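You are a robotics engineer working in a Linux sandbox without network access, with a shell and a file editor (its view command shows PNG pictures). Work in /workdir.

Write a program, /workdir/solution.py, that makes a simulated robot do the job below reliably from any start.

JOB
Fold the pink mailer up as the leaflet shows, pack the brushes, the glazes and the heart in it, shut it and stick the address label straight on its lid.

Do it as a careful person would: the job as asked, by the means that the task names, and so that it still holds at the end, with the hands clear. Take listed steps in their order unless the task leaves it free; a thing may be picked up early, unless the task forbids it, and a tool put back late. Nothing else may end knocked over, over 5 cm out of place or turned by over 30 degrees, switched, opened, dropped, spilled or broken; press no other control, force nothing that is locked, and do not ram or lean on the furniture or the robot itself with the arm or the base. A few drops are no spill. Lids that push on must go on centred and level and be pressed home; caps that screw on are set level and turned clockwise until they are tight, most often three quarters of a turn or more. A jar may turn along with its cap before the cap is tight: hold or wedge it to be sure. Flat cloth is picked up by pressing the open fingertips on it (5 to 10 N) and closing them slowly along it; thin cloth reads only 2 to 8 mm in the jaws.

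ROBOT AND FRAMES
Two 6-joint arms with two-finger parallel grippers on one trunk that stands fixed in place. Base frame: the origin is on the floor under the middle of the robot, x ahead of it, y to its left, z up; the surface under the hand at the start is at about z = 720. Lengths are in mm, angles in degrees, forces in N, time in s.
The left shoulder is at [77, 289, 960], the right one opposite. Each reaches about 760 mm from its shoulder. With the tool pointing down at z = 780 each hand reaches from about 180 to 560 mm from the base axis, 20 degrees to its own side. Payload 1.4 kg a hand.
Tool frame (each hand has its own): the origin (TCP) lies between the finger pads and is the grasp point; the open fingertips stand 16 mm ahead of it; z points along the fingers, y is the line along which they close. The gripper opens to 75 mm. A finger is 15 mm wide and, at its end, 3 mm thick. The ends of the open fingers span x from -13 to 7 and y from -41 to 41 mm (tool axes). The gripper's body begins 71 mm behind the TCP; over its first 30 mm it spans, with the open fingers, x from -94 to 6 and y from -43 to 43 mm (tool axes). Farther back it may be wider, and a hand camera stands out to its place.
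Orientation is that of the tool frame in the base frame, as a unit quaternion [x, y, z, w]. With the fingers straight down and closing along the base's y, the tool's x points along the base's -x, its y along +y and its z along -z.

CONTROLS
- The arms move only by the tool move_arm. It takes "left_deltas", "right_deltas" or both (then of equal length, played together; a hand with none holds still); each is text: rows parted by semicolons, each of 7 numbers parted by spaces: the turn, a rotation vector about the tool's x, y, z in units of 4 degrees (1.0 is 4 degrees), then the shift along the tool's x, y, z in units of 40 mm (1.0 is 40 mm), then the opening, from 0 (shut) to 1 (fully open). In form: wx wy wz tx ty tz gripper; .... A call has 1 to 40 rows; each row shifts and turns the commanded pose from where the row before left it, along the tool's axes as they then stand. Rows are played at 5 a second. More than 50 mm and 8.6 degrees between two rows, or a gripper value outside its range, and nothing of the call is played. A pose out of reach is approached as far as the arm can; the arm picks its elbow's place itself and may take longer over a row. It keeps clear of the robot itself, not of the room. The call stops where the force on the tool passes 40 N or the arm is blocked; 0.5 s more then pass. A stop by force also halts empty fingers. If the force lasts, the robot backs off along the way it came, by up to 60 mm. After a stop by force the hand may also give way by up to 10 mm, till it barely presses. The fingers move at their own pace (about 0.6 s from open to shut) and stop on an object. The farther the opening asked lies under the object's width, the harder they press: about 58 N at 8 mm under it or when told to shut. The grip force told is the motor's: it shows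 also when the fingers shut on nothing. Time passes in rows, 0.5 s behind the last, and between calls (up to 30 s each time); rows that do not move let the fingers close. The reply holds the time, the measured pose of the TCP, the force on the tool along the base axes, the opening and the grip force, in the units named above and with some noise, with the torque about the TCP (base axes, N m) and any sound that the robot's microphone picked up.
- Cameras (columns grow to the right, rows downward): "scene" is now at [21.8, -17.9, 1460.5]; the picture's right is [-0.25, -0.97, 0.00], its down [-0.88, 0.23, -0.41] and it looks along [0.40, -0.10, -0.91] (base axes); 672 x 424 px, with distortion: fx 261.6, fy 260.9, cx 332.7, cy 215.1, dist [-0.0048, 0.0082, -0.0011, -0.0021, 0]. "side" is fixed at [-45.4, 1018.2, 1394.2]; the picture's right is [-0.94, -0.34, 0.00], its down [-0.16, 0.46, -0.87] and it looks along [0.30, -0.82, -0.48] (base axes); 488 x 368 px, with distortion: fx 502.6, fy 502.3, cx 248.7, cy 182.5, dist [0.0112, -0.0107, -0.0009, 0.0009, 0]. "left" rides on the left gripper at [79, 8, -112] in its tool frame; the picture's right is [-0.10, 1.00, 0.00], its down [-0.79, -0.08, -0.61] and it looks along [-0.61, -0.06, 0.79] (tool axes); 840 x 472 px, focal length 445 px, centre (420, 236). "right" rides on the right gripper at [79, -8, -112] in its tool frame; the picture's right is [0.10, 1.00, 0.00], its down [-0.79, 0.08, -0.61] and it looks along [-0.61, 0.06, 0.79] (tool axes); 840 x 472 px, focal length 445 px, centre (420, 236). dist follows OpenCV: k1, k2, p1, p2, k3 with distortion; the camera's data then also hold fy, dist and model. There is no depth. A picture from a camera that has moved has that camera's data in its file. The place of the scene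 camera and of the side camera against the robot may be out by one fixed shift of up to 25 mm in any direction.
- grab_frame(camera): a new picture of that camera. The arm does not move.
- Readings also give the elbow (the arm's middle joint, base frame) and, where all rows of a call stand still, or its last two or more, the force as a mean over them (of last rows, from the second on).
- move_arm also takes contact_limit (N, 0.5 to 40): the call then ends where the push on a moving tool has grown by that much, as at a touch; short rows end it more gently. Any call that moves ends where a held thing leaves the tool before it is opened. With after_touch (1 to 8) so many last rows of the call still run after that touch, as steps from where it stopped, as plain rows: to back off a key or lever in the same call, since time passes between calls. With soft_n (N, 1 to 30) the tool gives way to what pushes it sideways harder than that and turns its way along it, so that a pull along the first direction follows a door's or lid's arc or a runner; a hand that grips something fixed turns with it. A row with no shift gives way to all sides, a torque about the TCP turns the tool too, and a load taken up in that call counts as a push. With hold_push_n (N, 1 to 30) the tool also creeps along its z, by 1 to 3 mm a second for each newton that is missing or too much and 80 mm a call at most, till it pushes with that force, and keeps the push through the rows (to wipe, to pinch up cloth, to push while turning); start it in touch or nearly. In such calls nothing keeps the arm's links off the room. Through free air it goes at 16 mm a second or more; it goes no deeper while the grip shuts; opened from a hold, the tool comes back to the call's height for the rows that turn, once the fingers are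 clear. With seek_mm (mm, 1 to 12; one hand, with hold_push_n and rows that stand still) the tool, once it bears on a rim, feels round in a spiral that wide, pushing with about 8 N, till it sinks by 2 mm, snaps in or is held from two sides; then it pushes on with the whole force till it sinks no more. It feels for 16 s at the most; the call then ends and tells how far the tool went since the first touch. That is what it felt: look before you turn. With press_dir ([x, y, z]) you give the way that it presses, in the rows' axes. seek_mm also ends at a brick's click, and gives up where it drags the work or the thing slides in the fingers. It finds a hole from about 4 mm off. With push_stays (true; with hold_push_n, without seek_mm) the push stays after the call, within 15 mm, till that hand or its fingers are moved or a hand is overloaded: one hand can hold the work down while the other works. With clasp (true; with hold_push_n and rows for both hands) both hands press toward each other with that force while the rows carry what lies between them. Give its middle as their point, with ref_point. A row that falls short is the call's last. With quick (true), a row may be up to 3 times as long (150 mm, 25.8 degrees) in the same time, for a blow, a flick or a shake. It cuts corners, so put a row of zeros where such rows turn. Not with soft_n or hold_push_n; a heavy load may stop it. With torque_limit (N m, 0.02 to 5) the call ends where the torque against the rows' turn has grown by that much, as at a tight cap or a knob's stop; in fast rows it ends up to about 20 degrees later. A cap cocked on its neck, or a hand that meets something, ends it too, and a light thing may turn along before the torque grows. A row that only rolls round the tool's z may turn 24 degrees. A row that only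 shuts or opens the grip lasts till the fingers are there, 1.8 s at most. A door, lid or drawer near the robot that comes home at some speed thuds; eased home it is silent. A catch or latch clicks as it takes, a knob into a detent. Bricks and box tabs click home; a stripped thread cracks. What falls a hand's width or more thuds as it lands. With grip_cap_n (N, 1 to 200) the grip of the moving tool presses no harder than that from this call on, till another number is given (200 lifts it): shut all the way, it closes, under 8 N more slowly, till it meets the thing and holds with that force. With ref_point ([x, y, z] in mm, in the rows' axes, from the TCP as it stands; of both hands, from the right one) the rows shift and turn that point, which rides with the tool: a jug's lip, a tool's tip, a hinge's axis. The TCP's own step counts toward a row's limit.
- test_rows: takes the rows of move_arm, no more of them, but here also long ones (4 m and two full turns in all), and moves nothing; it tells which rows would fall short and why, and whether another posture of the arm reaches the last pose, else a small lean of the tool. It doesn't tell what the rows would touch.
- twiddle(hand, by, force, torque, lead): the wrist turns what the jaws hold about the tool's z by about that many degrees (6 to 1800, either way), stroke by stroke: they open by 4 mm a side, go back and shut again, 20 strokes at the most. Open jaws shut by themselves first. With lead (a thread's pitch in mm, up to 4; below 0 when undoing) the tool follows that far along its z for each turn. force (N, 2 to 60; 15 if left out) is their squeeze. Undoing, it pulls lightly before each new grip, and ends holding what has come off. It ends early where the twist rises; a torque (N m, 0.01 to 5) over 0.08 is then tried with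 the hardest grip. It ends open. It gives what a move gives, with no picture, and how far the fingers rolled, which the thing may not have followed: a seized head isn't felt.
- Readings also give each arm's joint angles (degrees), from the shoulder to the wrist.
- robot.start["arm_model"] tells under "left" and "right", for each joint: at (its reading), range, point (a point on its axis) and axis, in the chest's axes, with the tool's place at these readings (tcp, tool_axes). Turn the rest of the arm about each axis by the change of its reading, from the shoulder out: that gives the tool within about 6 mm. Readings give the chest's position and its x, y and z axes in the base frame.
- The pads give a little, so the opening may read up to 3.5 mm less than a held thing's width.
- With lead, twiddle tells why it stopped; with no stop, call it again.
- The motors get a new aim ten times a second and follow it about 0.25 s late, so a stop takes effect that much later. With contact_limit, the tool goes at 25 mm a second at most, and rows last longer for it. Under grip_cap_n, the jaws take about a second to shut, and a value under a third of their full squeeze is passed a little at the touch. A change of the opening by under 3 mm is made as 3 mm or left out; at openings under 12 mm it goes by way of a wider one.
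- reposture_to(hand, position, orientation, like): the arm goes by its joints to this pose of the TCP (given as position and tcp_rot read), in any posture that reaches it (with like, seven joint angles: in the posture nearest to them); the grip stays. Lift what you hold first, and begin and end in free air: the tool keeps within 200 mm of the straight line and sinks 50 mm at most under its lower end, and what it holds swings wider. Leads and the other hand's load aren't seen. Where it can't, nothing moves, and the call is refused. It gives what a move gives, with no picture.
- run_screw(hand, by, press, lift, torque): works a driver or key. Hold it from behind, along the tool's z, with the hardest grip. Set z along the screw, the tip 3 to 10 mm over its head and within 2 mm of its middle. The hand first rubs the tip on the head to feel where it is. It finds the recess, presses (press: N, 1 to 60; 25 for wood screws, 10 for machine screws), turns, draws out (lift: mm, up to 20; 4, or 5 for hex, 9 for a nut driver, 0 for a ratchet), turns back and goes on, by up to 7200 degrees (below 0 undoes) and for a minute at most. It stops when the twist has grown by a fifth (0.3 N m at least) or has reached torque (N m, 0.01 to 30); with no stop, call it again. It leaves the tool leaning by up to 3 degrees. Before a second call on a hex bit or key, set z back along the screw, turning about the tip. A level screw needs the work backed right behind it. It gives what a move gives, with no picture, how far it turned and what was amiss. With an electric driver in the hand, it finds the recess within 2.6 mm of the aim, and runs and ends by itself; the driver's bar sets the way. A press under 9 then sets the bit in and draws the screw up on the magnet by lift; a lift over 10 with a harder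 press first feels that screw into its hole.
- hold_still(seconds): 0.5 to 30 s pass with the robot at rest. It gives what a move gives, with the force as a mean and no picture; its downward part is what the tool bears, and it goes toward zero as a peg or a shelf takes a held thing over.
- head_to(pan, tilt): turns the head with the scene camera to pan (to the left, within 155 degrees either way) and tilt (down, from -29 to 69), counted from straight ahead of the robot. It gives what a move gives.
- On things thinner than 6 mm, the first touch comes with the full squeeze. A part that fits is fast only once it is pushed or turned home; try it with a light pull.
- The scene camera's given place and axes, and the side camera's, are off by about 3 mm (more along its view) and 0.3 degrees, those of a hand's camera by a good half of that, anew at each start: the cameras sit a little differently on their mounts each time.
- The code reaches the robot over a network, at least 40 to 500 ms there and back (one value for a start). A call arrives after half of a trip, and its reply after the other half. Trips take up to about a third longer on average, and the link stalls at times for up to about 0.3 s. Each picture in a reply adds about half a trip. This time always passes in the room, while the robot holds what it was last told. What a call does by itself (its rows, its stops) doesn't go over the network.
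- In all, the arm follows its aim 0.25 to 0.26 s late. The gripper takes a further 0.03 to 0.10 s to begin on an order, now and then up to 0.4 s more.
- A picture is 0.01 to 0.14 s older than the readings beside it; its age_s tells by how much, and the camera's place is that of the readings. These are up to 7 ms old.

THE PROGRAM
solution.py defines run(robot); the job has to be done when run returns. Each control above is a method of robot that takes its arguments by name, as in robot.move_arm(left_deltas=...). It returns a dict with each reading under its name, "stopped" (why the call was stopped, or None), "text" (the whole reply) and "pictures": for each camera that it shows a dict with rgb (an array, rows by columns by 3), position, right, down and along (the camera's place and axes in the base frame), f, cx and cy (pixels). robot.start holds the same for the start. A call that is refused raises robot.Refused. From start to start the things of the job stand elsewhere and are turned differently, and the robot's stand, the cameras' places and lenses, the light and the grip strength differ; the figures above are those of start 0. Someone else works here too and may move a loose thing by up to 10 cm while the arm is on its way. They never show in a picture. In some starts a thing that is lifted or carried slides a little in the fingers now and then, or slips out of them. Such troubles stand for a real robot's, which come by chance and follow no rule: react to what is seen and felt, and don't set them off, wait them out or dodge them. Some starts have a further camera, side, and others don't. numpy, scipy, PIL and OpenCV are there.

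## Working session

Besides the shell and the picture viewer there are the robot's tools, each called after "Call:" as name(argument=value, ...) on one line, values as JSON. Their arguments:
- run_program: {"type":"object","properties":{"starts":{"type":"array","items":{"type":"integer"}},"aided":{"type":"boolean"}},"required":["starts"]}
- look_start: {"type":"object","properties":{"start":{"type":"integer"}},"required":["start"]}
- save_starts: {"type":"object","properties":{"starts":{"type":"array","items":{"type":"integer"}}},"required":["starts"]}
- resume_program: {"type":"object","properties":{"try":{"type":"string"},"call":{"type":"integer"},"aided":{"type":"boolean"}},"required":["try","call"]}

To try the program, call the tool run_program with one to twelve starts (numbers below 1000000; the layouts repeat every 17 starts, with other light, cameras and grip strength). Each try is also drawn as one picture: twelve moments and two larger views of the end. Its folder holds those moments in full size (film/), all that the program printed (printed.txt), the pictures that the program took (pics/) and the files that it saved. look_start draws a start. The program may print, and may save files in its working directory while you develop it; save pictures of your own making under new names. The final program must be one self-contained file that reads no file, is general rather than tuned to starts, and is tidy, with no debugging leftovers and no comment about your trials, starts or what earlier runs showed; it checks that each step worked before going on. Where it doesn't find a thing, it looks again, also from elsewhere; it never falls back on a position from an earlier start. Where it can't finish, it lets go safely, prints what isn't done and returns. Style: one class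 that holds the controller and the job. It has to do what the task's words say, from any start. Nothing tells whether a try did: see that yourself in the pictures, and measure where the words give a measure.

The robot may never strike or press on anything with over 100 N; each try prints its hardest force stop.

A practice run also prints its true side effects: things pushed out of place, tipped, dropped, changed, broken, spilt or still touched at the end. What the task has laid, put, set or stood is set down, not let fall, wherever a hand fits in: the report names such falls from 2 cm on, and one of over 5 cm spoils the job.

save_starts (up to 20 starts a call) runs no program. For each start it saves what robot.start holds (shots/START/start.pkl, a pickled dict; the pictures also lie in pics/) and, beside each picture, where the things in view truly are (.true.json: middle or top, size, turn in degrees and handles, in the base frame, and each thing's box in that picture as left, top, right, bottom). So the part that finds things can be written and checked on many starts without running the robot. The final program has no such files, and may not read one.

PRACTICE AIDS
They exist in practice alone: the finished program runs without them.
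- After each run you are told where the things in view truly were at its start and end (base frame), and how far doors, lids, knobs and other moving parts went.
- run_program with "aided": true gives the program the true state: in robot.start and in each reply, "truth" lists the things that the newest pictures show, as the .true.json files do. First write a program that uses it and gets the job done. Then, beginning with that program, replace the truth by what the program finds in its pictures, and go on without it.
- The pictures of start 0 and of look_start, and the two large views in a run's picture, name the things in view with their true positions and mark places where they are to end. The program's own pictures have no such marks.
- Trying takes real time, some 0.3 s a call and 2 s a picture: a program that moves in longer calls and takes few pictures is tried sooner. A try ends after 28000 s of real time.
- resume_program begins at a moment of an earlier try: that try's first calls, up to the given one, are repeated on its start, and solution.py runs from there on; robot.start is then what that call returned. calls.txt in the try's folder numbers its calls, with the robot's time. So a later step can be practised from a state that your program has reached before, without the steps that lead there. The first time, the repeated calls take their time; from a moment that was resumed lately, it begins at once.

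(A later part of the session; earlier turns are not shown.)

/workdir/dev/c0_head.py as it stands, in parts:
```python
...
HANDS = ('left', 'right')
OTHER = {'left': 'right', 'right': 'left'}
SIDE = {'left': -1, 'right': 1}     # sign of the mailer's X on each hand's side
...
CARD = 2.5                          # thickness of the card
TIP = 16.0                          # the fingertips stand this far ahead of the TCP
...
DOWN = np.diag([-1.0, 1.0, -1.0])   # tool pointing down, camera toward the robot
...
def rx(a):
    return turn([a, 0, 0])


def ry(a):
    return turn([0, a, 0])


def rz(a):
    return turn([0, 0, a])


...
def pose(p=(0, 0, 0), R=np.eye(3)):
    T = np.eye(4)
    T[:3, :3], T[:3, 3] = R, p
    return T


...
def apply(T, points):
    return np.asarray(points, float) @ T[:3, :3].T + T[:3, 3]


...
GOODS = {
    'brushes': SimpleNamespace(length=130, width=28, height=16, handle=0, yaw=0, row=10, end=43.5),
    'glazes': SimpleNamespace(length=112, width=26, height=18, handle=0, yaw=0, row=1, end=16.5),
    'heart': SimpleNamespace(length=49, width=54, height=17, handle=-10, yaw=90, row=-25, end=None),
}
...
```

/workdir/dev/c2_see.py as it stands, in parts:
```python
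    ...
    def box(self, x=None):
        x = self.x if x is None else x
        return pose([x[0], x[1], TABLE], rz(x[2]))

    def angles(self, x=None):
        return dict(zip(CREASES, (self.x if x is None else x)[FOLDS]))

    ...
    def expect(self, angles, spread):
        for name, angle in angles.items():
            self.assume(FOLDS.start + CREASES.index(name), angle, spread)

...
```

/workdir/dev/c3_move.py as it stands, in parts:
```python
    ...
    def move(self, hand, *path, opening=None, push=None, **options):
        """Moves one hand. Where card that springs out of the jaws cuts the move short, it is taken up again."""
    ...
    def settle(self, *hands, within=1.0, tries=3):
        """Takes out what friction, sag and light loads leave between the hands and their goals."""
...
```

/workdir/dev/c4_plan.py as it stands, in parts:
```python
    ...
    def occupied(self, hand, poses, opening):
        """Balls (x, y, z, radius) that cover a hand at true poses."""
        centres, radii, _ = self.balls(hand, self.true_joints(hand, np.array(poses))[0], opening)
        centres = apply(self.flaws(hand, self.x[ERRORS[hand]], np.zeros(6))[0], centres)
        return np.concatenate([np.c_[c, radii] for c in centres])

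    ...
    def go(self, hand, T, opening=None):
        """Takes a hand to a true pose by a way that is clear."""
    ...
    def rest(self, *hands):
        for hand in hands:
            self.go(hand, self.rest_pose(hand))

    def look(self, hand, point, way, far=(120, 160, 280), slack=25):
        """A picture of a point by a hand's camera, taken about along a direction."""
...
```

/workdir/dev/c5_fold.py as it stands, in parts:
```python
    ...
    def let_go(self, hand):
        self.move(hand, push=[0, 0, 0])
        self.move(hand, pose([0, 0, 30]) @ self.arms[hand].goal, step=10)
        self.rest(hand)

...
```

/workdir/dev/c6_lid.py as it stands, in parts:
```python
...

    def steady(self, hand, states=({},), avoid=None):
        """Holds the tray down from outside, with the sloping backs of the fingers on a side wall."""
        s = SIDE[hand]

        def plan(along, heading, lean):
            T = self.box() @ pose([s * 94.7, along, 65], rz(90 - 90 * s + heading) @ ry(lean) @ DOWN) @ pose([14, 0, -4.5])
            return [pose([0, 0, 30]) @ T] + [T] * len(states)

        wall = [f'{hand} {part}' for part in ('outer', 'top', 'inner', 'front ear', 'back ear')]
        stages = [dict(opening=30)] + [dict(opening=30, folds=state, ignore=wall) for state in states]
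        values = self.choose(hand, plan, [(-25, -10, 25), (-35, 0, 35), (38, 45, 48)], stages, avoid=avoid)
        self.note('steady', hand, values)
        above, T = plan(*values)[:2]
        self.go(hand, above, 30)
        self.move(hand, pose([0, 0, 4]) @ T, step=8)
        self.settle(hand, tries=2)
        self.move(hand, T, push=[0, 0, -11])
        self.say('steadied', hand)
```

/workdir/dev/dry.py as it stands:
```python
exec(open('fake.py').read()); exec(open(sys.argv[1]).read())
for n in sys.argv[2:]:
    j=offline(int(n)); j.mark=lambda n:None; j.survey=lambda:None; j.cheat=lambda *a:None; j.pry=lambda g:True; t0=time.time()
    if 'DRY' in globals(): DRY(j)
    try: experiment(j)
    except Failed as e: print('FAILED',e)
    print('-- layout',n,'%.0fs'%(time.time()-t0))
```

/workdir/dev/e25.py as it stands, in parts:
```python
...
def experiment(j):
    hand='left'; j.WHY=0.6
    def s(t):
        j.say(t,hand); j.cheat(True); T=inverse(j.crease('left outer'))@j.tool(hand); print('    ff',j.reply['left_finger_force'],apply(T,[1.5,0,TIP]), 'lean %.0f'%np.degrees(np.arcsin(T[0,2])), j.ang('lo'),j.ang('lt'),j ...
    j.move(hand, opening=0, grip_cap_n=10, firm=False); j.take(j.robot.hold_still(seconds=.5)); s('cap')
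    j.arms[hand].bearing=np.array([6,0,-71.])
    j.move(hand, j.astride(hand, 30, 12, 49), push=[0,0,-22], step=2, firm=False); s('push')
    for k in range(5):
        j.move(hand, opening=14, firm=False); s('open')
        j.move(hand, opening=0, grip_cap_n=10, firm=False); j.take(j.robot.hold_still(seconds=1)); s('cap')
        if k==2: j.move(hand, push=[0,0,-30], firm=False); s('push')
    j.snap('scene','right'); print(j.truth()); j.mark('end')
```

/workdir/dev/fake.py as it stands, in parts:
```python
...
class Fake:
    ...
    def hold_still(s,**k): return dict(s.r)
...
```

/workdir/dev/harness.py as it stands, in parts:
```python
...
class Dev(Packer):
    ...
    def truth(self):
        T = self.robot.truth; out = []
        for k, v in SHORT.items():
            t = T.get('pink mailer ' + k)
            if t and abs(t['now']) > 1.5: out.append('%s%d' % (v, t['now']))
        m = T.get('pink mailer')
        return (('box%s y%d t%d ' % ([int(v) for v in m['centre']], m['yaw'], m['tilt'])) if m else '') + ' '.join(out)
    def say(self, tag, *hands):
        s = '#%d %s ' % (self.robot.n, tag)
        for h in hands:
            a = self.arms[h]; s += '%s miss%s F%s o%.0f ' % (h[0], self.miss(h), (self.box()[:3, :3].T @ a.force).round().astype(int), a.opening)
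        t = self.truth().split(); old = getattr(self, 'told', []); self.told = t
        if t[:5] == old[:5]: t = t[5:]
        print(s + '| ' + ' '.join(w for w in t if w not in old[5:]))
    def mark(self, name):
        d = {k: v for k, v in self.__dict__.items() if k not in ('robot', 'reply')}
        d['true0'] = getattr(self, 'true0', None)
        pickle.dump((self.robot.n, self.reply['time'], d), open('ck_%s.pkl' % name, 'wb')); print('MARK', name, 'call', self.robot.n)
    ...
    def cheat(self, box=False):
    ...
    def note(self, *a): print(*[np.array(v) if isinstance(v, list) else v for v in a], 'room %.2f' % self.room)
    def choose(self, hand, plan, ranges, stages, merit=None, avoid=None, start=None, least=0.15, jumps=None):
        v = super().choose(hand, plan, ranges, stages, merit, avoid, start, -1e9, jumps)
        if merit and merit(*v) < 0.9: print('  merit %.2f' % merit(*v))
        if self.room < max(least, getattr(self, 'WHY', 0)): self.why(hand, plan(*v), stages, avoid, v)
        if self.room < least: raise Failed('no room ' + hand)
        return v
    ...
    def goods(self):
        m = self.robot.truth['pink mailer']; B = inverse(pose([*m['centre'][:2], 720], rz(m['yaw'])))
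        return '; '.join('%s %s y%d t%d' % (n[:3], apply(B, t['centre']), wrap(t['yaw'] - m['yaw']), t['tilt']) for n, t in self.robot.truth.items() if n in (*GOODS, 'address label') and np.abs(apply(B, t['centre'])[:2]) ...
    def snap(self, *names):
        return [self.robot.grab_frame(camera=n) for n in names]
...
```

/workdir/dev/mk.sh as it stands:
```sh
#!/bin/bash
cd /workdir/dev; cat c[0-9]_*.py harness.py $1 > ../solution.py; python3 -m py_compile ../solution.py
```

```bash
cd /workdir/dev
cat >> c6_lid.py <<'E'

    def shut_lid(self, hand):
        """Takes lid and flap between the jaws, bends the flap in past the front wall and presses the lid home."""
        s, open_at = SIDE[hand], 90 - self.angles()['lid']

        def heading(angle):
            return np.array([0, -np.cos(np.radians(angle)), np.sin(np.radians(angle))])

        def spots(rise, bend):
            """The crease of the flap, and where the fingertips bear on the lid and on the flap."""
            edge = np.array([0, 59, 64.25]) + 114.5 * heading(rise)
            return (edge, edge - 32 * heading(rise) + CARD / 2 * heading(rise + 90),
                    edge + 36 * heading(rise - bend) + CARD / 2 * heading(rise - bend + 90))

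        steps = []      # the rear fingertip's place, the hand's lean toward the front, the opening, the creases
        for rise, behind in ((open_at, 12), ((open_at + 82) / 2, 2), (82, 1)):
            steps.append((spots(rise, 80)[0] + 26 * heading(-100) + [0, behind, 0], 10, 75, rise, 80))
        steps.append((spots(64, 80)[1], 6, 75, 64, 80))
        for rise, bend in ((52, 88), (44, 108), (36, 120), (28, 120), (21, 118)):
            _, rear, front = spots(rise, bend)
            steps.append((rear, np.degrees(np.arctan2(*(rear - front)[:0:-1])), np.linalg.norm(rear - front), rise, bend))
        steps += [(spots(rise, 90)[1], lean, gap, rise, 98) for rise, lean, gap in ((19, 18, 50), (16, 4, 62), (8, 2, 64), (1, 2, 64))]

        def plan(across, outward):
            poses = [self.box() @ pose(rear + [s * across, 0, 0], rx(lean) @ ry(s * outward) @ rz(90 + 90 * s) @ DOWN)
                     @ pose([-1.5, s * gap / 2, -TIP]) for rear, lean, gap, _, _ in steps]
            return [poses[0] @ pose([0, 0, -70]), *poses]

        stages = [dict(opening=gap, touch='card', folds={'lid': 90 - rise, 'flap': bend}, ignore=['lid', 'flap'])
                  for _, _, gap, rise, bend in (steps[0], *steps)]
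        values = self.choose(hand, plan, [(0, 15, 40), (-10, 15, 35)], stages)
        self.note('shut', hand, values)
        path = plan(*values)
        self.go(hand, path[0], 75)
        for T, (_, _, gap, rise, bend) in zip(path[1:], steps):
            self.move(hand, T, opening=gap, ramp=True, step=7, push=[0, 0, -1.0 * (rise < 60)], firm=False)
            if rise in (open_at, 52):
                self.settle(hand, tries=1)
            self.say('shut %d %d' % (rise, bend), hand)
            if rise in (36, 21):
                self.snap('side')
        self.move(hand, push=[0, 0, -12])
        self.say('pressed', hand)
        self.move(hand, push=[0, 0, 0])
        self.move(hand, pose([0, 0, 40]) @ self.arms[hand].goal, step=10)
        self.say('off', hand)
E
cat > e32.py <<'E'
CK='/workdir/runs/043_start8/ck_packed.pkl'
def experiment(j):
    j.WHY=0.6; j.snap('scene'); j.cheat(True)
    for k in GOODS: j.things.pop(k,0)
    j.shut_lid('right'); j.rest('right'); j.robot.hold_still(seconds=10); j.snap('scene','side'); print(j.truth(), j.goods()); j.cheat(True)
    j.mark('shut')
TRAY={'lid':-32,'flap':81,'front':89,'back':89,'left wing':86,'right wing':86,**{h+' '+p:90 for h in HANDS for p in ('front ear','back ear','outer','top','inner')}}
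def DRY(j):
    Dev.cheat(j); j.expect(TRAY,1); j.x[:3]=391,-12,-102
    for h in HANDS: j.rest(h)
E
python3 dry.py e32.py 8 2>&1 | grep -v '^#' | cut -c1-330; bash mk.sh e32.py
```

```text
shut right [14.9 13.4] room 1.10
box[375, -1, 721] y-76 t0  
-- layout 8 2s
```

Call:
resume_program(try="043_start8", call=491, aided=true)

```text
start 8: the program ran to its end; ended at 1041 s after 26 calls; force stops 0; side effects: none; picture: runs/044_start8/film.png
truly, at the start (base frame, mm): pink mailer middle [375.0, -1.0, 721.0], turned -76.0 degrees; brushes middle [533.0, 399.0, 738.0], turned -58.0 degrees; pink mailer inside top [379.0, 0.0, 723.0], turned -76.0 degrees; glazes middle [471.0, 357.0, 739.0], turned -53.0 degrees; heart middle [419.0, 298.0, 738.0], turned -62.0 degrees; address label middle [413.0, -312.0, 795.0], turned -116.0 degrees; label feeder middle [453.0, -332.0, 757.0], turned -116.0 degrees; pink mailer left inner wall middle [326.0, 192.0, 721.0], turned to 0.0 degrees (shut 90.0, open 0.0); pink mailer left wall top middle [334.0, 159.0, 721.0], turned to -0.0 degrees (shut 90.0, open 0.0); pink mailer left outer wall middle [343.0, 125.0, 721.0], turned to -0.0 degrees (shut 90.0, open 0.0); pink mailer left back ear middle [432.0, 139.0, 721.0], turned to 0.0 degrees (shut 90.0, open 0.0); pink mailer left front ear middle [259.0, 94.0, 721.0], turned to -0.0 degrees (shut 90.0, open 0.0); goods board middle [471.0, 357.0, 725.0], turned -56.0 degrees; pink mailer right inner wall middle [425.0, -194.0, 721.0], turned to 0.0 degrees (shut 90.0, open 0.0); pink mailer right front ear middle [319.0, -140.0, 721.0], turned to -0.0 degrees (shut 90.0, open 0.0); pink mailer left lid wing middle [523.0, 151.0, 721.0],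 turned to 0.0 degrees (shut 90.0, open 0.0)
truly, at the end (base frame, mm): pink mailer middle [336.0, -27.0, 721.0], turned -94.0 degrees; brushes middle [379.0, -30.0, 731.0], turned -95.0 degrees; pink mailer inside top [340.0, -27.0, 723.0], turned -94.0 degrees; glazes middle [352.0, -28.0, 732.0], turned -95.0 degrees; heart middle [307.0, -26.0, 731.0], turned -95.0 degrees; address label middle [420.0, -294.0, 795.0], turned -170.0 degrees; label feeder middle [453.0, -332.0, 757.0], turned -116.0 degrees; goods board middle [471.0, 357.0, 725.0], turned -56.0 degrees; pink mailer right lid wing middle [380.0, -126.0, 846.0], turned to 69.5 degrees (shut 90.0, open 0.0); pink mailer right wall top middle [329.0, -122.0, 785.0], turned to 88.7 degrees (shut 90.0, open 0.0); pink mailer right outer wall middle [328.0, -125.0, 753.0], turned to 89.6 degrees (shut 90.0, open 0.0); pink mailer right inner wall middle [329.0, -118.0, 754.0], turned to 90.7 degrees (shut 90.0, open 0.0); pink mailer left lid wing middle [393.0, 58.0, 846.0], turned to 85.4 degrees (shut 90.0, open 0.0); pink mailer left wall top middle [344.0, 68.0, 784.0], turned to 91.6 degrees (shut 90.0, open 0.0); pink mailer left outer wall middle [344.0, 71.0, 753.0], turned to 89.6 degrees (shut 90.0, open 0.0); pink mailer tuck flap middle [398.0, -32.0, 910.0], turned to 73.4 degrees (shut 90.0, open 0.0)
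truly, parts that move: pink mailer left inner wall turns from 90 (shut) to 0 (open) degrees: 0 at the start, 0 to 87.7 on the way, 87.7 at the end; pink mailer left wall top turns from 90 (shut) to 0 (open) degrees: -0 at the start, -0 to 91.7 on the way, 91.6 at the end; pink mailer left outer wall turns from 90 (shut) to 0 (open) degrees: -0 at the start, -0 to 89.6 on the way, 89.6 at the end; pink mailer left back ear turns from 90 (shut) to 0 (open) degrees: 0 at the start, 0 to 0 on the way, 0 at the end; pink mailer left front ear turns from 90 (shut) to 0 (open) degrees: -0 at the start, -0 to -0 on the way, -0 at the end; pink mailer right inner wall turns from 90 (shut) to 0 (open) degrees: 0 at the start, 0 to 90.7 on the way, 90.7 at the end; pink mailer right front ear turns from 90 (shut) to 0 (open) degrees: -0 at the start, -0 to -0 on the way, -0 at the end; pink mailer left lid wing turns from 90 (shut) to 0 (open) degrees: 0 at the start, 0 to 85.6 on the way, 85.4 at the end
shut right [14.8 13.1] room 1.11
#495 shut 122 80 r miss[0.4 1.  0.8] F[-2  2  1] o75 | T77
#496 shut 102 80 r miss[ 0.1  2.9 -3.8] F[-2  2  0] o75 | box[386, -10, 721] y-101 t0 B90 L-19 T78
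#497 shut 82 80 r miss[ 0.7  2.9 -3.1] F[-2  2 -1] o75 | box[350, -4, 721] y-101 t0 B91 L-17
#498 shut 64 80 r miss[0.7 7.4 0.4] F[-1  3  1] o75 | box[337, -1, 721] y-102 t0 L-15
#500 shut 52 88 r miss[-0.4 -0.6  1.4] F[ 0  0 -1] o51 | box[327, 2, 722] y-102 t1
#501 shut 44 108 r miss[0.4 7.6 7.4] F[-3  3  4] o50 | box[323, 3, 722] y-102 t0 L-9 T93
#502 shut 36 120 r miss[ 0.4 12.7 18.7] F[0 1 5] o50 | box[322, 4, 721] y-102 t0 L-2 T103
#504 shut 28 120 r miss[-1.4 18.2 31.2] F[ 2  0 10] o50 | box[322, 6, 721] y-103 t0 T110
#505 shut 21 118 r miss[-4.  20.4 42.9] F[ 3 -1 15] o50 | box[322, 9, 721] y-104 t0 B90 L6 T113
#507 shut 19 98 r miss[-6.4  8.9 14.5] F[ 2 -1  6] o52 | box[322, 10, 721] y-104 t0 B91 T102
#508 shut 16 98 r miss[-5.8  9.7 15.4] F[ 1 -2  8] o62 | box[321, 10, 721] y-104 t0 L-1 T97
#509 shut 8 98 r miss[-6.7 17.2 25.6] F[ 2  1 10] o62 | L-4 T99
#510 shut 1 98 r miss[-7.9 26.  33.9] F[ 2  2 16] o63 | L-7 T105
#511 pressed r miss[-6.2 40.7 29.9] F[ 3  3 22] o63 | L-13 T114
#513 off r miss[ 1.8  4.8 -0.8] F[-2  2  0] o62 | box[318, 8, 721] y-103 t0 T89
box[336, -27, 721] y-94 t0 F89 B91 T73 lo89 lt91 li87 ro89 rt88 ri90 lw85 rw69 bru [-0.  43.1 11. ] y-1 t0; gla [-0.1 16.  12. ] y-1 t0; hea [  1. -29.  11.] y-1 t0
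MARK shut call 517
```

```bash
cd /workdir/dev && python3 - <<'E'
s=open('c6_lid.py').read()
s=s.replace("def steady(self, hand, states=({},), avoid=None):","def steady(self, hand, states, avoid=None):")
s=s.replace("[(-25, -10, 25), (-35, 0, 35), (38, 45, 48)]","[(-40, -34, -20), (-35, 0, 35), (38, 45, 48)]").replace("opening=30","opening=14").replace("self.go(hand, above, 30)","self.go(hand, above, 14)")
s=s.replace("""        path = plan(*values)
        self.go(hand, path[0], 75)
""","""        path = plan(*values)
        self.steady(OTHER[hand], [stage['folds'] for stage in stages[1:6:2]], self.occupied(hand, path[:6], 75))
        self.go(hand, path[0], 75)
""")
s=s.replace("""            if rise in (36, 21):
""","""            if rise == 52:
                self.let_go(OTHER[hand])
            if rise in (36, 21):
""")
s=s.replace("[(0, 15, 40), (-10, 15, 35)]","[(10, 30, 45), (0, 20, 35)]")
open('c6_lid.py','w').write(s)
E
python3 dry.py e32.py 8 2>&1 | grep -v '^#' | cut -c1-330; bash mk.sh e32.py
```

```text
shut right [28.4 10.9] room 1.03
  why left [-34.3  -6.5  44.9] room 0.42 3: c0.4 left wing
steady left [-34.3  -6.5  44.9] room 0.42
box[375, -1, 721] y-76 t0  
-- layout 8 3s
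```

Call:
resume_program(try="043_start8", call=491, aided=true)

```text
start 8: the program ran to its end; ended at 1059 s after 35 calls; force stops 0; side effects: none; picture: runs/045_start8/film.png
truly, at the start (base frame, mm): pink mailer middle [375.0, -1.0, 721.0], turned -76.0 degrees; brushes middle [533.0, 399.0, 738.0], turned -58.0 degrees; pink mailer inside top [379.0, 0.0, 723.0], turned -76.0 degrees; glazes middle [471.0, 357.0, 739.0], turned -53.0 degrees; heart middle [419.0, 298.0, 738.0], turned -62.0 degrees; address label middle [413.0, -312.0, 795.0], turned -116.0 degrees; label feeder middle [453.0, -332.0, 757.0], turned -116.0 degrees; pink mailer left inner wall middle [326.0, 192.0, 721.0], turned to 0.0 degrees (shut 90.0, open 0.0); pink mailer left wall top middle [334.0, 159.0, 721.0], turned to -0.0 degrees (shut 90.0, open 0.0); pink mailer left outer wall middle [343.0, 125.0, 721.0], turned to -0.0 degrees (shut 90.0, open 0.0); pink mailer left back ear middle [432.0, 139.0, 721.0], turned to 0.0 degrees (shut 90.0, open 0.0); pink mailer left front ear middle [259.0, 94.0, 721.0], turned to -0.0 degrees (shut 90.0, open 0.0); goods board middle [471.0, 357.0, 725.0], turned -56.0 degrees; pink mailer right inner wall middle [425.0, -194.0, 721.0], turned to 0.0 degrees (shut 90.0, open 0.0); pink mailer right front ear middle [319.0, -140.0, 721.0], turned to -0.0 degrees (shut 90.0, open 0.0); pink mailer left lid wing middle [523.0, 151.0, 721.0], turned to 0.0 degrees (shut 90.0, open 0.0)
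truly, at the end (base frame, mm): pink mailer middle [335.0, -14.0, 721.0], turned -94.0 degrees; brushes middle [379.0, -18.0, 731.0], turned -94.0 degrees; pink mailer inside top [339.0, -15.0, 723.0], turned -94.0 degrees; glazes middle [352.0, -16.0, 732.0], turned -94.0 degrees; heart middle [309.0, -15.0, 731.0], turned -94.0 degrees; address label middle [420.0, -294.0, 795.0], turned -170.0 degrees; label feeder middle [453.0, -332.0, 757.0], turned -116.0 degrees; goods board middle [471.0, 357.0, 725.0], turned -56.0 degrees; pink mailer right lid wing middle [359.0, -112.0, 840.0], turned to 69.6 degrees (shut 90.0, open 0.0); pink mailer right wall top middle [328.0, -109.0, 785.0], turned to 88.6 degrees (shut 90.0, open 0.0); pink mailer right outer wall middle [328.0, -113.0, 753.0], turned to 89.6 degrees (shut 90.0, open 0.0); pink mailer right inner wall middle [329.0, -105.0, 754.0], turned to 90.7 degrees (shut 90.0, open 0.0); pink mailer left lid wing middle [371.0, 72.0, 840.0], turned to 85.6 degrees (shut 90.0, open 0.0); pink mailer left wall top middle [343.0, 81.0, 784.0], turned to 91.5 degrees (shut 90.0, open 0.0); pink mailer left outer wall middle [343.0, 84.0, 753.0], turned to 89.6 degrees (shut 90.0, open 0.0); pink mailer left inner wall middle [342.0, 77.0, 753.0], turned to 87.8 degrees (shut 90.0, open 0.0)
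truly, parts that move: pink mailer left inner wall turns from 90 (shut) to 0 (open) degrees: 0 at the start, 0 to 87.8 on the way, 87.8 at the end; pink mailer left wall top turns from 90 (shut) to 0 (open) degrees: -0 at the start, -0 to 92.5 on the way, 91.5 at the end; pink mailer left outer wall turns from 90 (shut) to 0 (open) degrees: -0 at the start, -0 to 90.4 on the way, 89.6 at the end; pink mailer left back ear turns from 90 (shut) to 0 (open) degrees: 0 at the start, 0 to 0 on the way, 0 at the end; pink mailer left front ear turns from 90 (shut) to 0 (open) degrees: -0 at the start, -0 to -0 on the way, -0 at the end; pink mailer right inner wall turns from 90 (shut) to 0 (open) degrees: 0 at the start, 0 to 90.7 on the way, 90.7 at the end; pink mailer right front ear turns from 90 (shut) to 0 (open) degrees: -0 at the start, -0 to -0 on the way, -0 at the end; pink mailer left lid wing turns from 90 (shut) to 0 (open) degrees: 0 at the start, 0 to 87.8 on the way, 85.6 at the end
shut right [27.7 11. ] room 1.03
  why left [-35.7  -3.7  44.1] room 0.44 1: c0.7 arm; 2: c0.7 arm; 3: c0.4 left wing
steady left [-35.7  -3.7  44.1] room 0.44
#497 steadied l miss[ 1.3 -0.7  0. ] F[ 0  1 14] o14 | box[392, -12, 721] y-102 t0 T77
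#500 shut 122 80 r miss[ 0.5  1.6 -2.4] F[-1  1  0] o74 | lo90
#501 shut 102 80 r miss[ 1.3  3.9 -6.1] F[-2  2  0] o75 | B90 L-16 T79
#502 shut 82 80 r miss[ 1.5  6.2 -3.3] F[-2  3  1] o75 | B91 L2
#503 shut 64 80 r miss[ 1.1 10.7  0.6] F[-3  3 -1] o75 | box[391, -12, 721] y-102 t0 L14
#505 shut 52 88 r miss[ 3.5 33.5  9.6] F[3 3 7] o55 | box[386, -12, 721] y-104 t0 T97 lt92
#509 shut 44 108 r miss[ 1.5 11.5 15.6] F[-1  1  9] o55 | box[372, -7, 721] y-102 t0 L12 T98 lo89 lt91
#510 shut 36 120 r miss[ 1.5  3.1 15.9] F[ 2 -2 10] o55 | box[373, -7, 722] y-102 t0 B90 L26 T99
#512 shut 28 120 r miss[-1.1  4.3 16.3] F[ 0 -4 12] o55 | box[378, -5, 722] y-102 t0 L36 T98 lw86
#513 shut 21 118 r miss[-2.4  6.7 18.4] F[ 1 -4 11] o55 | box[383, -5, 722] y-103 t0 L43 lw87
#515 shut 19 98 r miss[-3.8 31.2 37. ] F[ 1 -2 15] o55 | box[384, -4, 722] y-103 t0 L24 T97 lw85
#516 shut 16 98 r miss[-7.3 35.7 23.2] F[ 1  2 10] o62 | box[377, 0, 721] y-104 t0 B91 L19 T100
#517 shut 8 98 r miss[-7.6 40.9 26.4] F[ 1  3 11] o62 | L20 T106
  !518 ['stopped in row 2 (right hand): the held thing left the tool; the commanded pose is now the measured one']
#519 shut 1 98 r miss[-10.   44.5  29.2] F[ 1  5 11] o63 | box[374, 2, 721] y-103 t0 L16 T85
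#520 pressed r miss[-9.4 43.6 27.9] F[ 3  2 21] o64 | 
#522 off r miss[ 0.7  1.6 -1.1] F[-1  1  0] o63 | box[321, 4, 721] y-105 t0 L6 T83
box[335, -14, 721] y-94 t0 F89 B91 L6 T83 lo89 lt91 li87 ro89 rt88 ri90 lw85 rw69 bru [ 0.9 44.2 11. ] y0 t0; gla [ 0.8 17.1 12. ] y0 t0; hea [  2.8 -25.9  11. ] y0 t0
MARK shut call 526
```

```bash
cd /workdir/dev
python3 - <<'E'
s=open('c6_lid.py').read()
a=s.index("    def steady(self"); b=s.index("    def shut_lid(self")
s=s[:a]+'''    def steady(self, hand, states, avoid=None):
        """Holds the tray down with the shut fingertips on top of a side wall, out of the lid's way."""
        s = SIDE[hand]

        def plan(along, lean):
            T = self.box() @ pose([s * 95, along, 65.5], ry(s * lean) @ rz(90) @ DOWN) @ pose([-1.5, s * 1.5, -TIP])
            return [pose([0, 0, 30]) @ T] + [T] * len(states)

        wall = [f'{hand} {part}' for part in ('outer', 'top', 'inner', 'front ear', 'back ear')]
        stages = [dict(opening=0, touch='card')] + [dict(opening=0, touch='card', folds=state, ignore=wall) for state in states]
        values = self.choose(hand, plan, [(-35, -10, 20), (28, 42, 58)], stages, avoid=avoid)
        self.note('steady', hand, values)
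        above, T = plan(*values)[:2]
        self.go(hand, above, 0)
        self.move(hand, pose([0, 0, 4]) @ T, step=8)
        self.settle(hand)
        self.move(hand, T, push=[0, 0, -11])
        self.say('steadied', hand)

'''+s[b:]
a=s.index("        steps.append((spots(64"); b=s.index("            _, rear, front")
s=s[:a]+'''        steps += [(spots(rise, 80)[1], lean, 75, rise, 80) for rise, lean in ((64, 6), (48, 4), (36, 8))]
        for rise, bend in ((36, 100), (35, 122), (28, 122), (21, 118)):
'''+s[b:]
s=s.replace("stages[1:6:2]], self.occupied(hand, path[:6], 75))","stages[1::3]], self.occupied(hand, path[::2], 75))")
s=s.replace("""step=7, push=[0, 0, -1.0 * (rise < 60)], firm=False)
            if rise in (open_at, 52):
                self.settle(hand, tries=1)""","""step=7, firm=False,
                      push=self.box()[:3, :3] @ (heading(rise - 90) * (rise < 100) + np.array([0, 2, -1]) * (bend > 110)))
            if bend == 80 and rise in (open_at, 36):
                self.settle(hand, tries=2)""")
s=s.replace("""            if rise == 52:
                self.let_go(OTHER[hand])
""","").replace("if rise in (36, 21):","if rise in (35, 21):")
s+="        self.let_go(OTHER[hand])\n"
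open('c6_lid.py','w').write(s)
E
python3 dry.py e32.py 8 2>&1 | grep -v '^#' | cut -c1-330; bash mk.sh e32.py
```

```text
shut right [28.4 10.9] room 1.03
steady left [-9.6 44.4] room 1.88
box[375, -1, 721] y-76 t0  
-- layout 8 3s
```

Call:
resume_program(try="043_start8", call=491, aided=true)

```text
start 8: the program ran to its end; ended at 1060 s after 38 calls; force stops 0; side effects: none; picture: runs/046_start8/film.png
truly, at the start (base frame, mm): pink mailer middle [375.0, -1.0, 721.0], turned -76.0 degrees; brushes middle [533.0, 399.0, 738.0], turned -58.0 degrees; pink mailer inside top [379.0, 0.0, 723.0], turned -76.0 degrees; glazes middle [471.0, 357.0, 739.0], turned -53.0 degrees; heart middle [419.0, 298.0, 738.0], turned -62.0 degrees; address label middle [413.0, -312.0, 795.0], turned -116.0 degrees; label feeder middle [453.0, -332.0, 757.0], turned -116.0 degrees; pink mailer left inner wall middle [326.0, 192.0, 721.0], turned to 0.0 degrees (shut 90.0, open 0.0); pink mailer left wall top middle [334.0, 159.0, 721.0], turned to -0.0 degrees (shut 90.0, open 0.0); pink mailer left outer wall middle [343.0, 125.0, 721.0], turned to -0.0 degrees (shut 90.0, open 0.0); pink mailer left back ear middle [432.0, 139.0, 721.0], turned to 0.0 degrees (shut 90.0, open 0.0); pink mailer left front ear middle [259.0, 94.0, 721.0], turned to -0.0 degrees (shut 90.0, open 0.0); goods board middle [471.0, 357.0, 725.0], turned -56.0 degrees; pink mailer right inner wall middle [425.0, -194.0, 721.0], turned to 0.0 degrees (shut 90.0, open 0.0); pink mailer right front ear middle [319.0, -140.0, 721.0], turned to -0.0 degrees (shut 90.0, open 0.0); pink mailer left lid wing middle [523.0, 151.0, 721.0], turned to 0.0 degrees (shut 90.0,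 open 0.0)
truly, at the end (base frame, mm): pink mailer middle [362.0, -36.0, 721.0], turned -98.0 degrees; brushes middle [405.0, -43.0, 731.0], turned -98.0 degrees; pink mailer inside top [366.0, -37.0, 723.0], turned -98.0 degrees; glazes middle [379.0, -38.0, 732.0], turned -98.0 degrees; heart middle [334.0, -32.0, 731.0], turned -99.0 degrees; address label middle [420.0, -294.0, 795.0], turned -170.0 degrees; label feeder middle [453.0, -332.0, 757.0], turned -116.0 degrees; goods board middle [471.0, 357.0, 725.0], turned -56.0 degrees; pink mailer right lid wing middle [380.0, -129.0, 840.0], turned to 85.1 degrees (shut 90.0, open 0.0); pink mailer right wall top middle [349.0, -130.0, 785.0], turned to 88.6 degrees (shut 90.0, open 0.0); pink mailer right outer wall middle [348.0, -134.0, 753.0], turned to 89.6 degrees (shut 90.0, open 0.0); pink mailer right inner wall middle [349.0, -127.0, 754.0], turned to 90.8 degrees (shut 90.0, open 0.0); pink mailer tuck flap middle [382.0, -39.0, 901.0], turned to 80.0 degrees (shut 90.0, open 0.0); pink mailer lid middle [416.0, -44.0, 842.0], turned to 6.5 degrees (shut 90.0, open 0.0); pink mailer left lid wing middle [405.0, 47.0, 840.0], turned to 85.5 degrees (shut 90.0, open 0.0); pink mailer left wall top middle [376.0, 58.0, 784.0], turned to 93.0 degrees (shut 90.0, open 0.0)
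truly, parts that move: pink mailer left inner wall turns from 90 (shut) to 0 (open) degrees: 0 at the start, 0 to 87.7 on the way, 86.2 at the end; pink mailer left wall top turns from 90 (shut) to 0 (open) degrees: -0 at the start, -0 to 94.4 on the way, 93 at the end; pink mailer left outer wall turns from 90 (shut) to 0 (open) degrees: -0 at the start, -0 to 90.1 on the way, 89.6 at the end; pink mailer left back ear turns from 90 (shut) to 0 (open) degrees: 0 at the start, 0 to 0 on the way, 0 at the end; pink mailer left front ear turns from 90 (shut) to 0 (open) degrees: -0 at the start, -0 to -0 on the way, -0 at the end; pink mailer right inner wall turns from 90 (shut) to 0 (open) degrees: 0 at the start, 0 to 90.8 on the way, 90.8 at the end; pink mailer right front ear turns from 90 (shut) to 0 (open) degrees: -0 at the start, -0 to -0 on the way, -0 at the end; pink mailer left lid wing turns from 90 (shut) to 0 (open) degrees: 0 at the start, 0 to 88.2 on the way, 85.5 at the end
shut right [27.7 11. ] room 1.03
steady left [-10.   44.6] room 1.88
#498 steadied l miss[-2.3 -1.4 -1.4] F[ 0 -3 12] o0 | T77
#502 shut 122 80 r miss[ 1.6  0.2 -4.1] F[0 0 0] o75 | 
#503 shut 102 80 r miss[ 1.7  4.2 -4.5] F[-2  3  0] o75 | B90 L-17
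#504 shut 82 80 r miss[ 1.9  0.9 -3.8] F[-3  4  0] o75 | B91 L4
#505 shut 64 80 r miss[ 1.6  4.4 -1.2] F[0 1 0] o75 | L19
#506 shut 48 80 r miss[1.6 8.7 1.8] F[0 2 2] o75 | L32 lw86
#509 shut 36 80 r miss[ 1.1 11.   7. ] F[3 2 6] o75 | L40 T76 lw87
#510 shut 36 100 r miss[ 0.7 25.9 17.6] F[0 5 6] o52 | box[387, -10, 721] y-103 t0 L20 T116 lo90 lw85
#511 shut 35 122 r miss[ 0.4 12.4 11.5] F[-2  1  6] o52 | L30 T117 lo89 lw86
#513 shut 28 122 r miss[ 0.1 11.3 13.5] F[ 3 -1 10] o52 | L37 lw87
#514 shut 21 118 r miss[ 0.4 11.3 17.3] F[ 1 -2  9] o52 | L43 lw88
#516 shut 19 98 r miss[ 0.1 31.9 32.5] F[ 3 -1 13] o52 | L27 T116 lw85
#517 shut 16 98 r miss[-4.9 40.  25.6] F[ 4  2 11] o62 | box[386, -10, 721] y-104 t0 L23 T104 lo90 lt93 li86
#518 shut 8 98 r miss[-6.1 43.1 31.3] F[ 4  2 13] o64 | L25 T105
#519 shut 1 98 r miss[-6.1 46.2 32.1] F[ 4  3 14] o63 | L28 T113
#520 pressed r miss[-6.5 50.2 19.3] F[ 2  4 20] o63 | L30 T120 lt94
#522 off r miss[-1.  12.2 -6.5] F[-1  3 -2] o62 | box[344, 4, 721] y-118 t0 L17 T126 lo89
box[362, -36, 721] y-98 t0 F89 B91 L6 T80 lo89 lt93 li86 ro89 rt88 ri90 lw85 rw85 bru [ 0.9 43.6 11. ] y0 t0; gla [-0.4 17.1 12. ] y0 t0; hea [ -0.1 -28.3  11. ] y-1 t0
MARK shut call 529
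```

```bash
cd /workdir && ls runs/046_start8/pics runs/046_start8/film | tr '\n' ' '; python3 - <<'E'
from PIL import Image
import glob
fs=sorted(glob.glob('/workdir/runs/046_start8/pics/*side.png'))[:2]
m=Image.new('RGB',(1600,700))
for i,f in enumerate(fs): m.paste(Image.open(f).crop((150,90,310,230)).resize((800,700),Image.LANCZOS),(800*i,0))
m.save('/tmp/m.png')
E
```

```text
runs/046_start8/film: 00_991s.png 01_991s.png 02_991s.png 03_991s.png 04_991s.png 05_991s.png 06_1044s.png 07_1044s.png 08_1060s.png 09_1060s.png 10_1060s.png 11_1060s.png  runs/046_start8/pics: 566_scene.json 566_scene.png 567_scene.json 567_scene.png 587_side.json 587_side.png 590_side.json 590_side.png 604_scene.json 604_scene.png 605_side.json 605_side.png 
```

View /tmp/m.png

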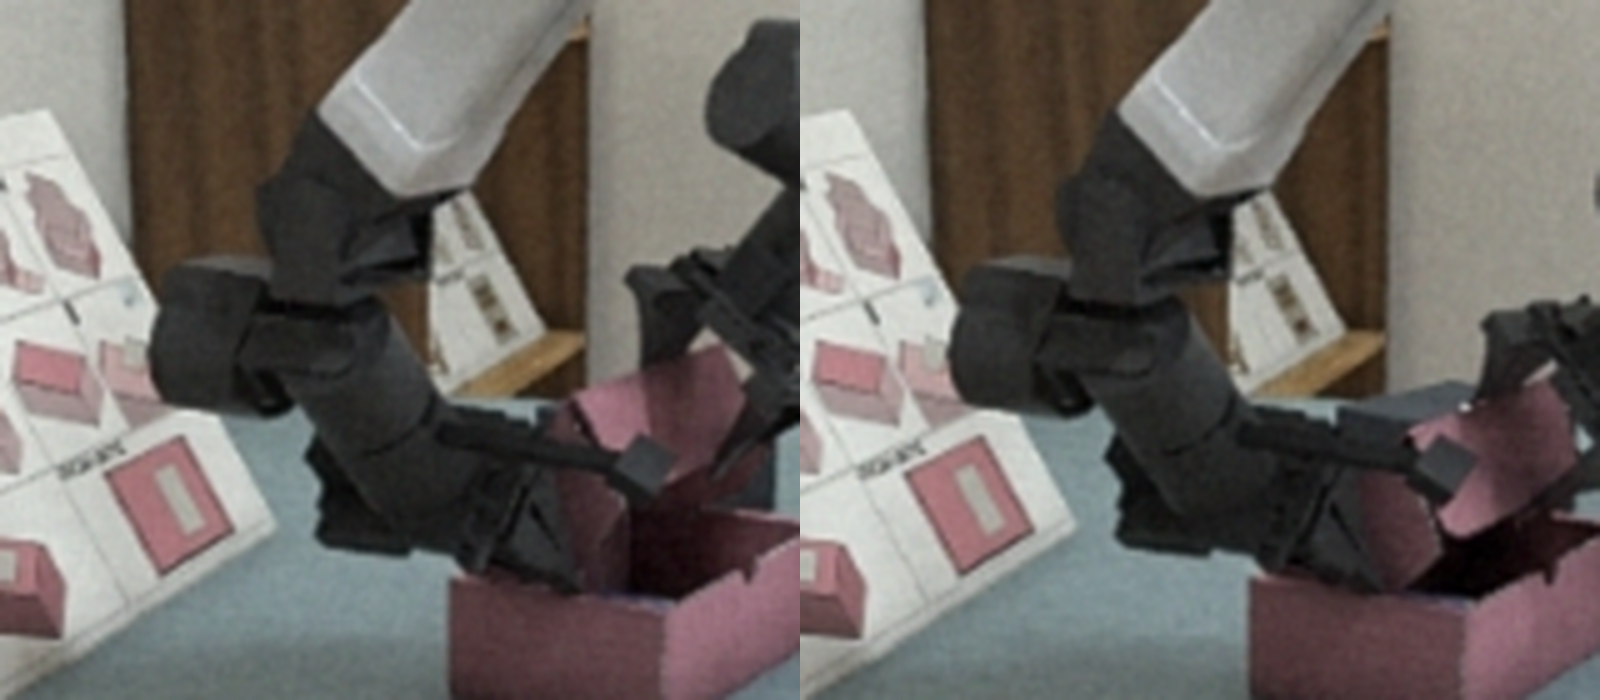

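```bash
cd /workdir/dev && python3 - <<'E'
s=open('c6_lid.py').read()
s=s.replace("edge - 32 * heading(rise)","edge - (27 if rise < 40 else 22) * heading(rise)").replace("edge + 36 * heading(rise - bend)","edge + 32 * heading(rise - bend)")
s=s.replace("((64, 6), (48, 4), (36, 8))","((64, -2), (48, -6), (34, 0))").replace("((36, 100), (35, 122), (28, 122), (21, 118))","((34, 100), (34, 122), (28, 122), (21, 118))")
s=s.replace("rise in (open_at, 36)","rise in (open_at, 34)").replace("if rise in (35, 21):","if rise in (34, 21):").replace("26 * heading(-100) + [0, behind, 0], 10, 75","22 * heading(-100) + [0, behind, 0], 8, 75")
open('c6_lid.py','w').write(s)
E
python3 dry.py e32.py 8 2>&1 | grep -v '^#' | cut -c1-330; bash mk.sh e32.py
```

```text
shut right [22.4  4.2] room 0.91
steady left [-9.6 44.4] room 1.33
box[375, -1, 721] y-76 t0  
-- layout 8 4s
```

Call:
resume_program(try="043_start8", call=491, aided=true)

```text
start 8: the program ran to its end; ended at 1062 s after 40 calls; force stops 0; side effects: none; picture: runs/047_start8/film.png
truly, at the start (base frame, mm): pink mailer middle [375.0, -1.0, 721.0], turned -76.0 degrees; brushes middle [533.0, 399.0, 738.0], turned -58.0 degrees; pink mailer inside top [379.0, 0.0, 723.0], turned -76.0 degrees; glazes middle [471.0, 357.0, 739.0], turned -53.0 degrees; heart middle [419.0, 298.0, 738.0], turned -62.0 degrees; address label middle [413.0, -312.0, 795.0], turned -116.0 degrees; label feeder middle [453.0, -332.0, 757.0], turned -116.0 degrees; pink mailer left inner wall middle [326.0, 192.0, 721.0], turned to 0.0 degrees (shut 90.0, open 0.0); pink mailer left wall top middle [334.0, 159.0, 721.0], turned to -0.0 degrees (shut 90.0, open 0.0); pink mailer left outer wall middle [343.0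, 125.0, 721.0], turned to -0.0 degrees (shut 90.0, open 0.0); pink mailer left back ear middle [432.0, 139.0, 721.0], turned to 0.0 degrees (shut 90.0, open 0.0); pink mailer left front ear middle [259.0, 94.0, 721.0], turned to -0.0 degrees (shut 90.0, open 0.0); goods board middle [471.0, 357.0, 725.0], turned -56.0 degrees; pink mailer right inner wall middle [425.0, -194.0, 721.0], turned to 0.0 degrees (shut 90.0, open 0.0); pink mailer right front ear middle [319.0, -140.0, 721.0], turned to -0.0 degrees (shut 90.0, open 0.0); pink mailer left lid wing middle [523.0, 151.0, 721.0], turned to 0.0 degrees (shut 90.0, open 0.0)
truly, at the end (base frame, mm): pink mailer middle [388.0, -12.0, 721.0], turned -103.0 degrees; brushes middle [430.0, -21.0, 731.0], turned -103.0 degrees; address label middle [420.0, -294.0, 795.0], turned -170.0 degrees; label feeder middle [453.0, -332.0, 757.0], turned -116.0 degrees; goods board middle [471.0, 357.0, 725.0], turned -56.0 degrees; pink mailer right wall top middle [366.0, -104.0, 785.0], turned to 88.7 degrees (shut 90.0, open 0.0); pink mailer right outer wall middle [366.0, -108.0, 753.0], turned to 89.6 degrees (shut 90.0, open 0.0); pink mailer right inner wall middle [367.0, -101.0, 754.0], turned to 90.6 degrees (shut 90.0, open 0.0); pink mailer right lid wing middle [369.0, -97.0, 759.0], turned to 89.1 degrees (shut 90.0, open 0.0); pink mailer left wall top middle [410.0, 81.0, 784.0], turned to 91.7 degrees (shut 90.0, open 0.0); pink mailer left outer wall middle [411.0, 84.0, 753.0], turned to 89.6 degrees (shut 90.0, open 0.0); pink mailer left inner wall middle [409.0, 77.0, 753.0], turned to 87.7 degrees (shut 90.0, open 0.0); pink mailer left lid wing middle [409.0, 73.0, 759.0], turned to 89.0 degrees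 (shut 90.0, open 0.0); pink mailer lid middle [389.0, -12.0, 782.0], turned to 91.1 degrees (shut 90.0, open 0.0)
truly, parts that move: pink mailer left inner wall turns from 90 (shut) to 0 (open) degrees: 0 at the start, 0 to 87.7 on the way, 87.7 at the end; pink mailer left wall top turns from 90 (shut) to 0 (open) degrees: -0 at the start, -0 to 91.7 on the way, 91.7 at the end; pink mailer left outer wall turns from 90 (shut) to 0 (open) degrees: -0 at the start, -0 to 89.8 on the way, 89.6 at the end; pink mailer left back ear turns from 90 (shut) to 0 (open) degrees: 0 at the start, 0 to 0 on the way, 0 at the end; pink mailer left front ear turns from 90 (shut) to 0 (open) degrees: -0 at the start, -0 to -0 on the way, -0 at the end; pink mailer right inner wall turns from 90 (shut) to 0 (open) degrees: 0 at the start, 0 to 90.6 on the way, 90.6 at the end; pink mailer right front ear turns from 90 (shut) to 0 (open) degrees: -0 at the start, -0 to -0 on the way, -0 at the end; pink mailer left lid wing turns from 90 (shut) to 0 (open) degrees: 0 at the start, 0 to 89.1 on the way, 89 at the end
shut right [25.8  6.6] room 0.73
steady left [-10.   44.6] room 1.88
#498 steadied l miss[-2.4 -1.6 -1.4] F[-1 -1 13] o0 | T77
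#502 shut 122 80 r miss[ 1.   0.8 -2.8] F[-1  0 -1] o74 | 
#503 shut 102 80 r miss[ 1.3  4.6 -4.5] F[ 0  1 -1] o75 | B90 L-17
#504 shut 82 80 r miss[ 2.   1.6 -2.7] F[-3  4  1] o75 | B91 L3
#505 shut 64 80 r miss[ 1.8  2.3 -1.3] F[ 3 -1  0] o75 | L21
#506 shut 48 80 r miss[ 2.8  7.9 -2.3] F[-1  3  3] o75 | L35 lw87
#509 shut 34 80 r miss[2.1 2.3 0.6] F[2 0 3] o75 | L52 lw88 rw88
#511 shut 34 100 r miss[ 2.7 -9.  -5.7] F[-3  0  2] o41 | box[388, -12, 721] y-103 t0 L59 T97
#513 shut 34 122 r miss[ 3.  -8.8 -7.3] F[-2 -3  1] o31 | L61 T121
#515 shut 28 122 r miss[ 2.5 -7.4 -8.1] F[ 0 -2  3] o31 | L67 T122
#516 shut 21 118 r miss[ 2.6 -5.  -6.7] F[ 0 -3  3] o31 | L73 T121
#518 shut 19 98 r miss[ 0.6  0.4 -2. ] F[3 1 2] o50 | L69 T103
#519 shut 16 98 r miss[0.2 3.4 0.8] F[ 2 -1  2] o63 | L70
#520 shut 8 98 r miss[-0.2  3.5  2.1] F[0 0 3] o63 | L78 T99
#521 shut 1 98 r miss[0.2 3.9 0.9] F[0 0 5] o63 | L87 T92 lw89 rw89
#522 pressed r miss[ 0.6  3.5 -4.4] F[ 2 -2 13] o63 | L91 T88
#524 off r miss[ 2.5 -1.7 -5. ] F[ 0  0 -1] o63 | 
box[388, -12, 721] y-103 t0 F89 B91 L91 T88 lo89 lt91 li87 ro89 rt88 ri90 lw89 rw89 bru [-0.7 42.9 11. ] y0 t0; gla [-1.7 16.  12. ] y0 t0; hea [ -0.5 -28.9  11. ] y-1 t0
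MARK shut call 531
```

```bash
cd /workdir/dev
cp c6_lid.py /tmp/c6_ok.py; cat > e33.py <<'E'
CK='/workdir/runs/012_start8/ck_cal.pkl'
def experiment(j):
    j.WHY=0.6; j.snap('scene'); j.cheat(True)
    t=j.robot.truth['address label']; print(t); L=pose(t['centre'],rz(t['yaw']))
    for way in ([0,0.1,-1],[0,1,-0.25],[-1,0.3,-0.15]):
        try: j.look('right',apply(L,[0,-15,0]),L[:3,:3]@way,far=(110,130,250)); print('looked',way)
        except Failed as e: print(e)
    j.rest('right')
E
grep -n "def shot" -A22 c2_see.py; bash mk.sh e33.py
```

```text
3:    def shot(self, name):
4-        """A new picture, with its camera's data and the measures of colour that are used."""
5-        return self.develop(name, self.robot.grab_frame(camera=name)['pictures'][name])
6-
7-    def develop(self, name, picture):
8-        R = Rotation.from_matrix(np.array([picture[k] for k in ('right', 'down', 'along')]).T).as_matrix()
9-        rgb = cv2.GaussianBlur(picture['rgb'].astype(np.float32), (0, 0), 0.8)
10-        light = rgb.mean(-1)
11-        cam = SimpleNamespace(
12-            name=name, told=pose(picture['position'], R), fx=picture['f'], fy=picture.get('fy', picture['f']),
13-            cx=picture['cx'], cy=picture['cy'], dist=picture.get('dist'), raw=picture['rgb'], rgb=rgb,
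14-            light=light, pink=(rgb[..., 0] + rgb[..., 2] - 2 * rgb[..., 1]) / (light + 8))
15-        if name in HANDS:
16-            arm = self.arms[name]
17-            cam.q, cam.way, cam.load = arm.q, arm.way, self.load(name, arm.q)
18-        cam.hidden = self.robot_mask(cam)
19-        return cam
20-
21-    def camera(self, cam, x=None):
22-        """The true pose of a picture's camera."""
23-        e = (self.x if x is None else x)[ERRORS[cam.name]]
24-        if cam.name == 'scene':
25-            return pose(cam.told[:3, 3] + e[:3], turn(e[3:]) @ cam.told[:3, :3])
```

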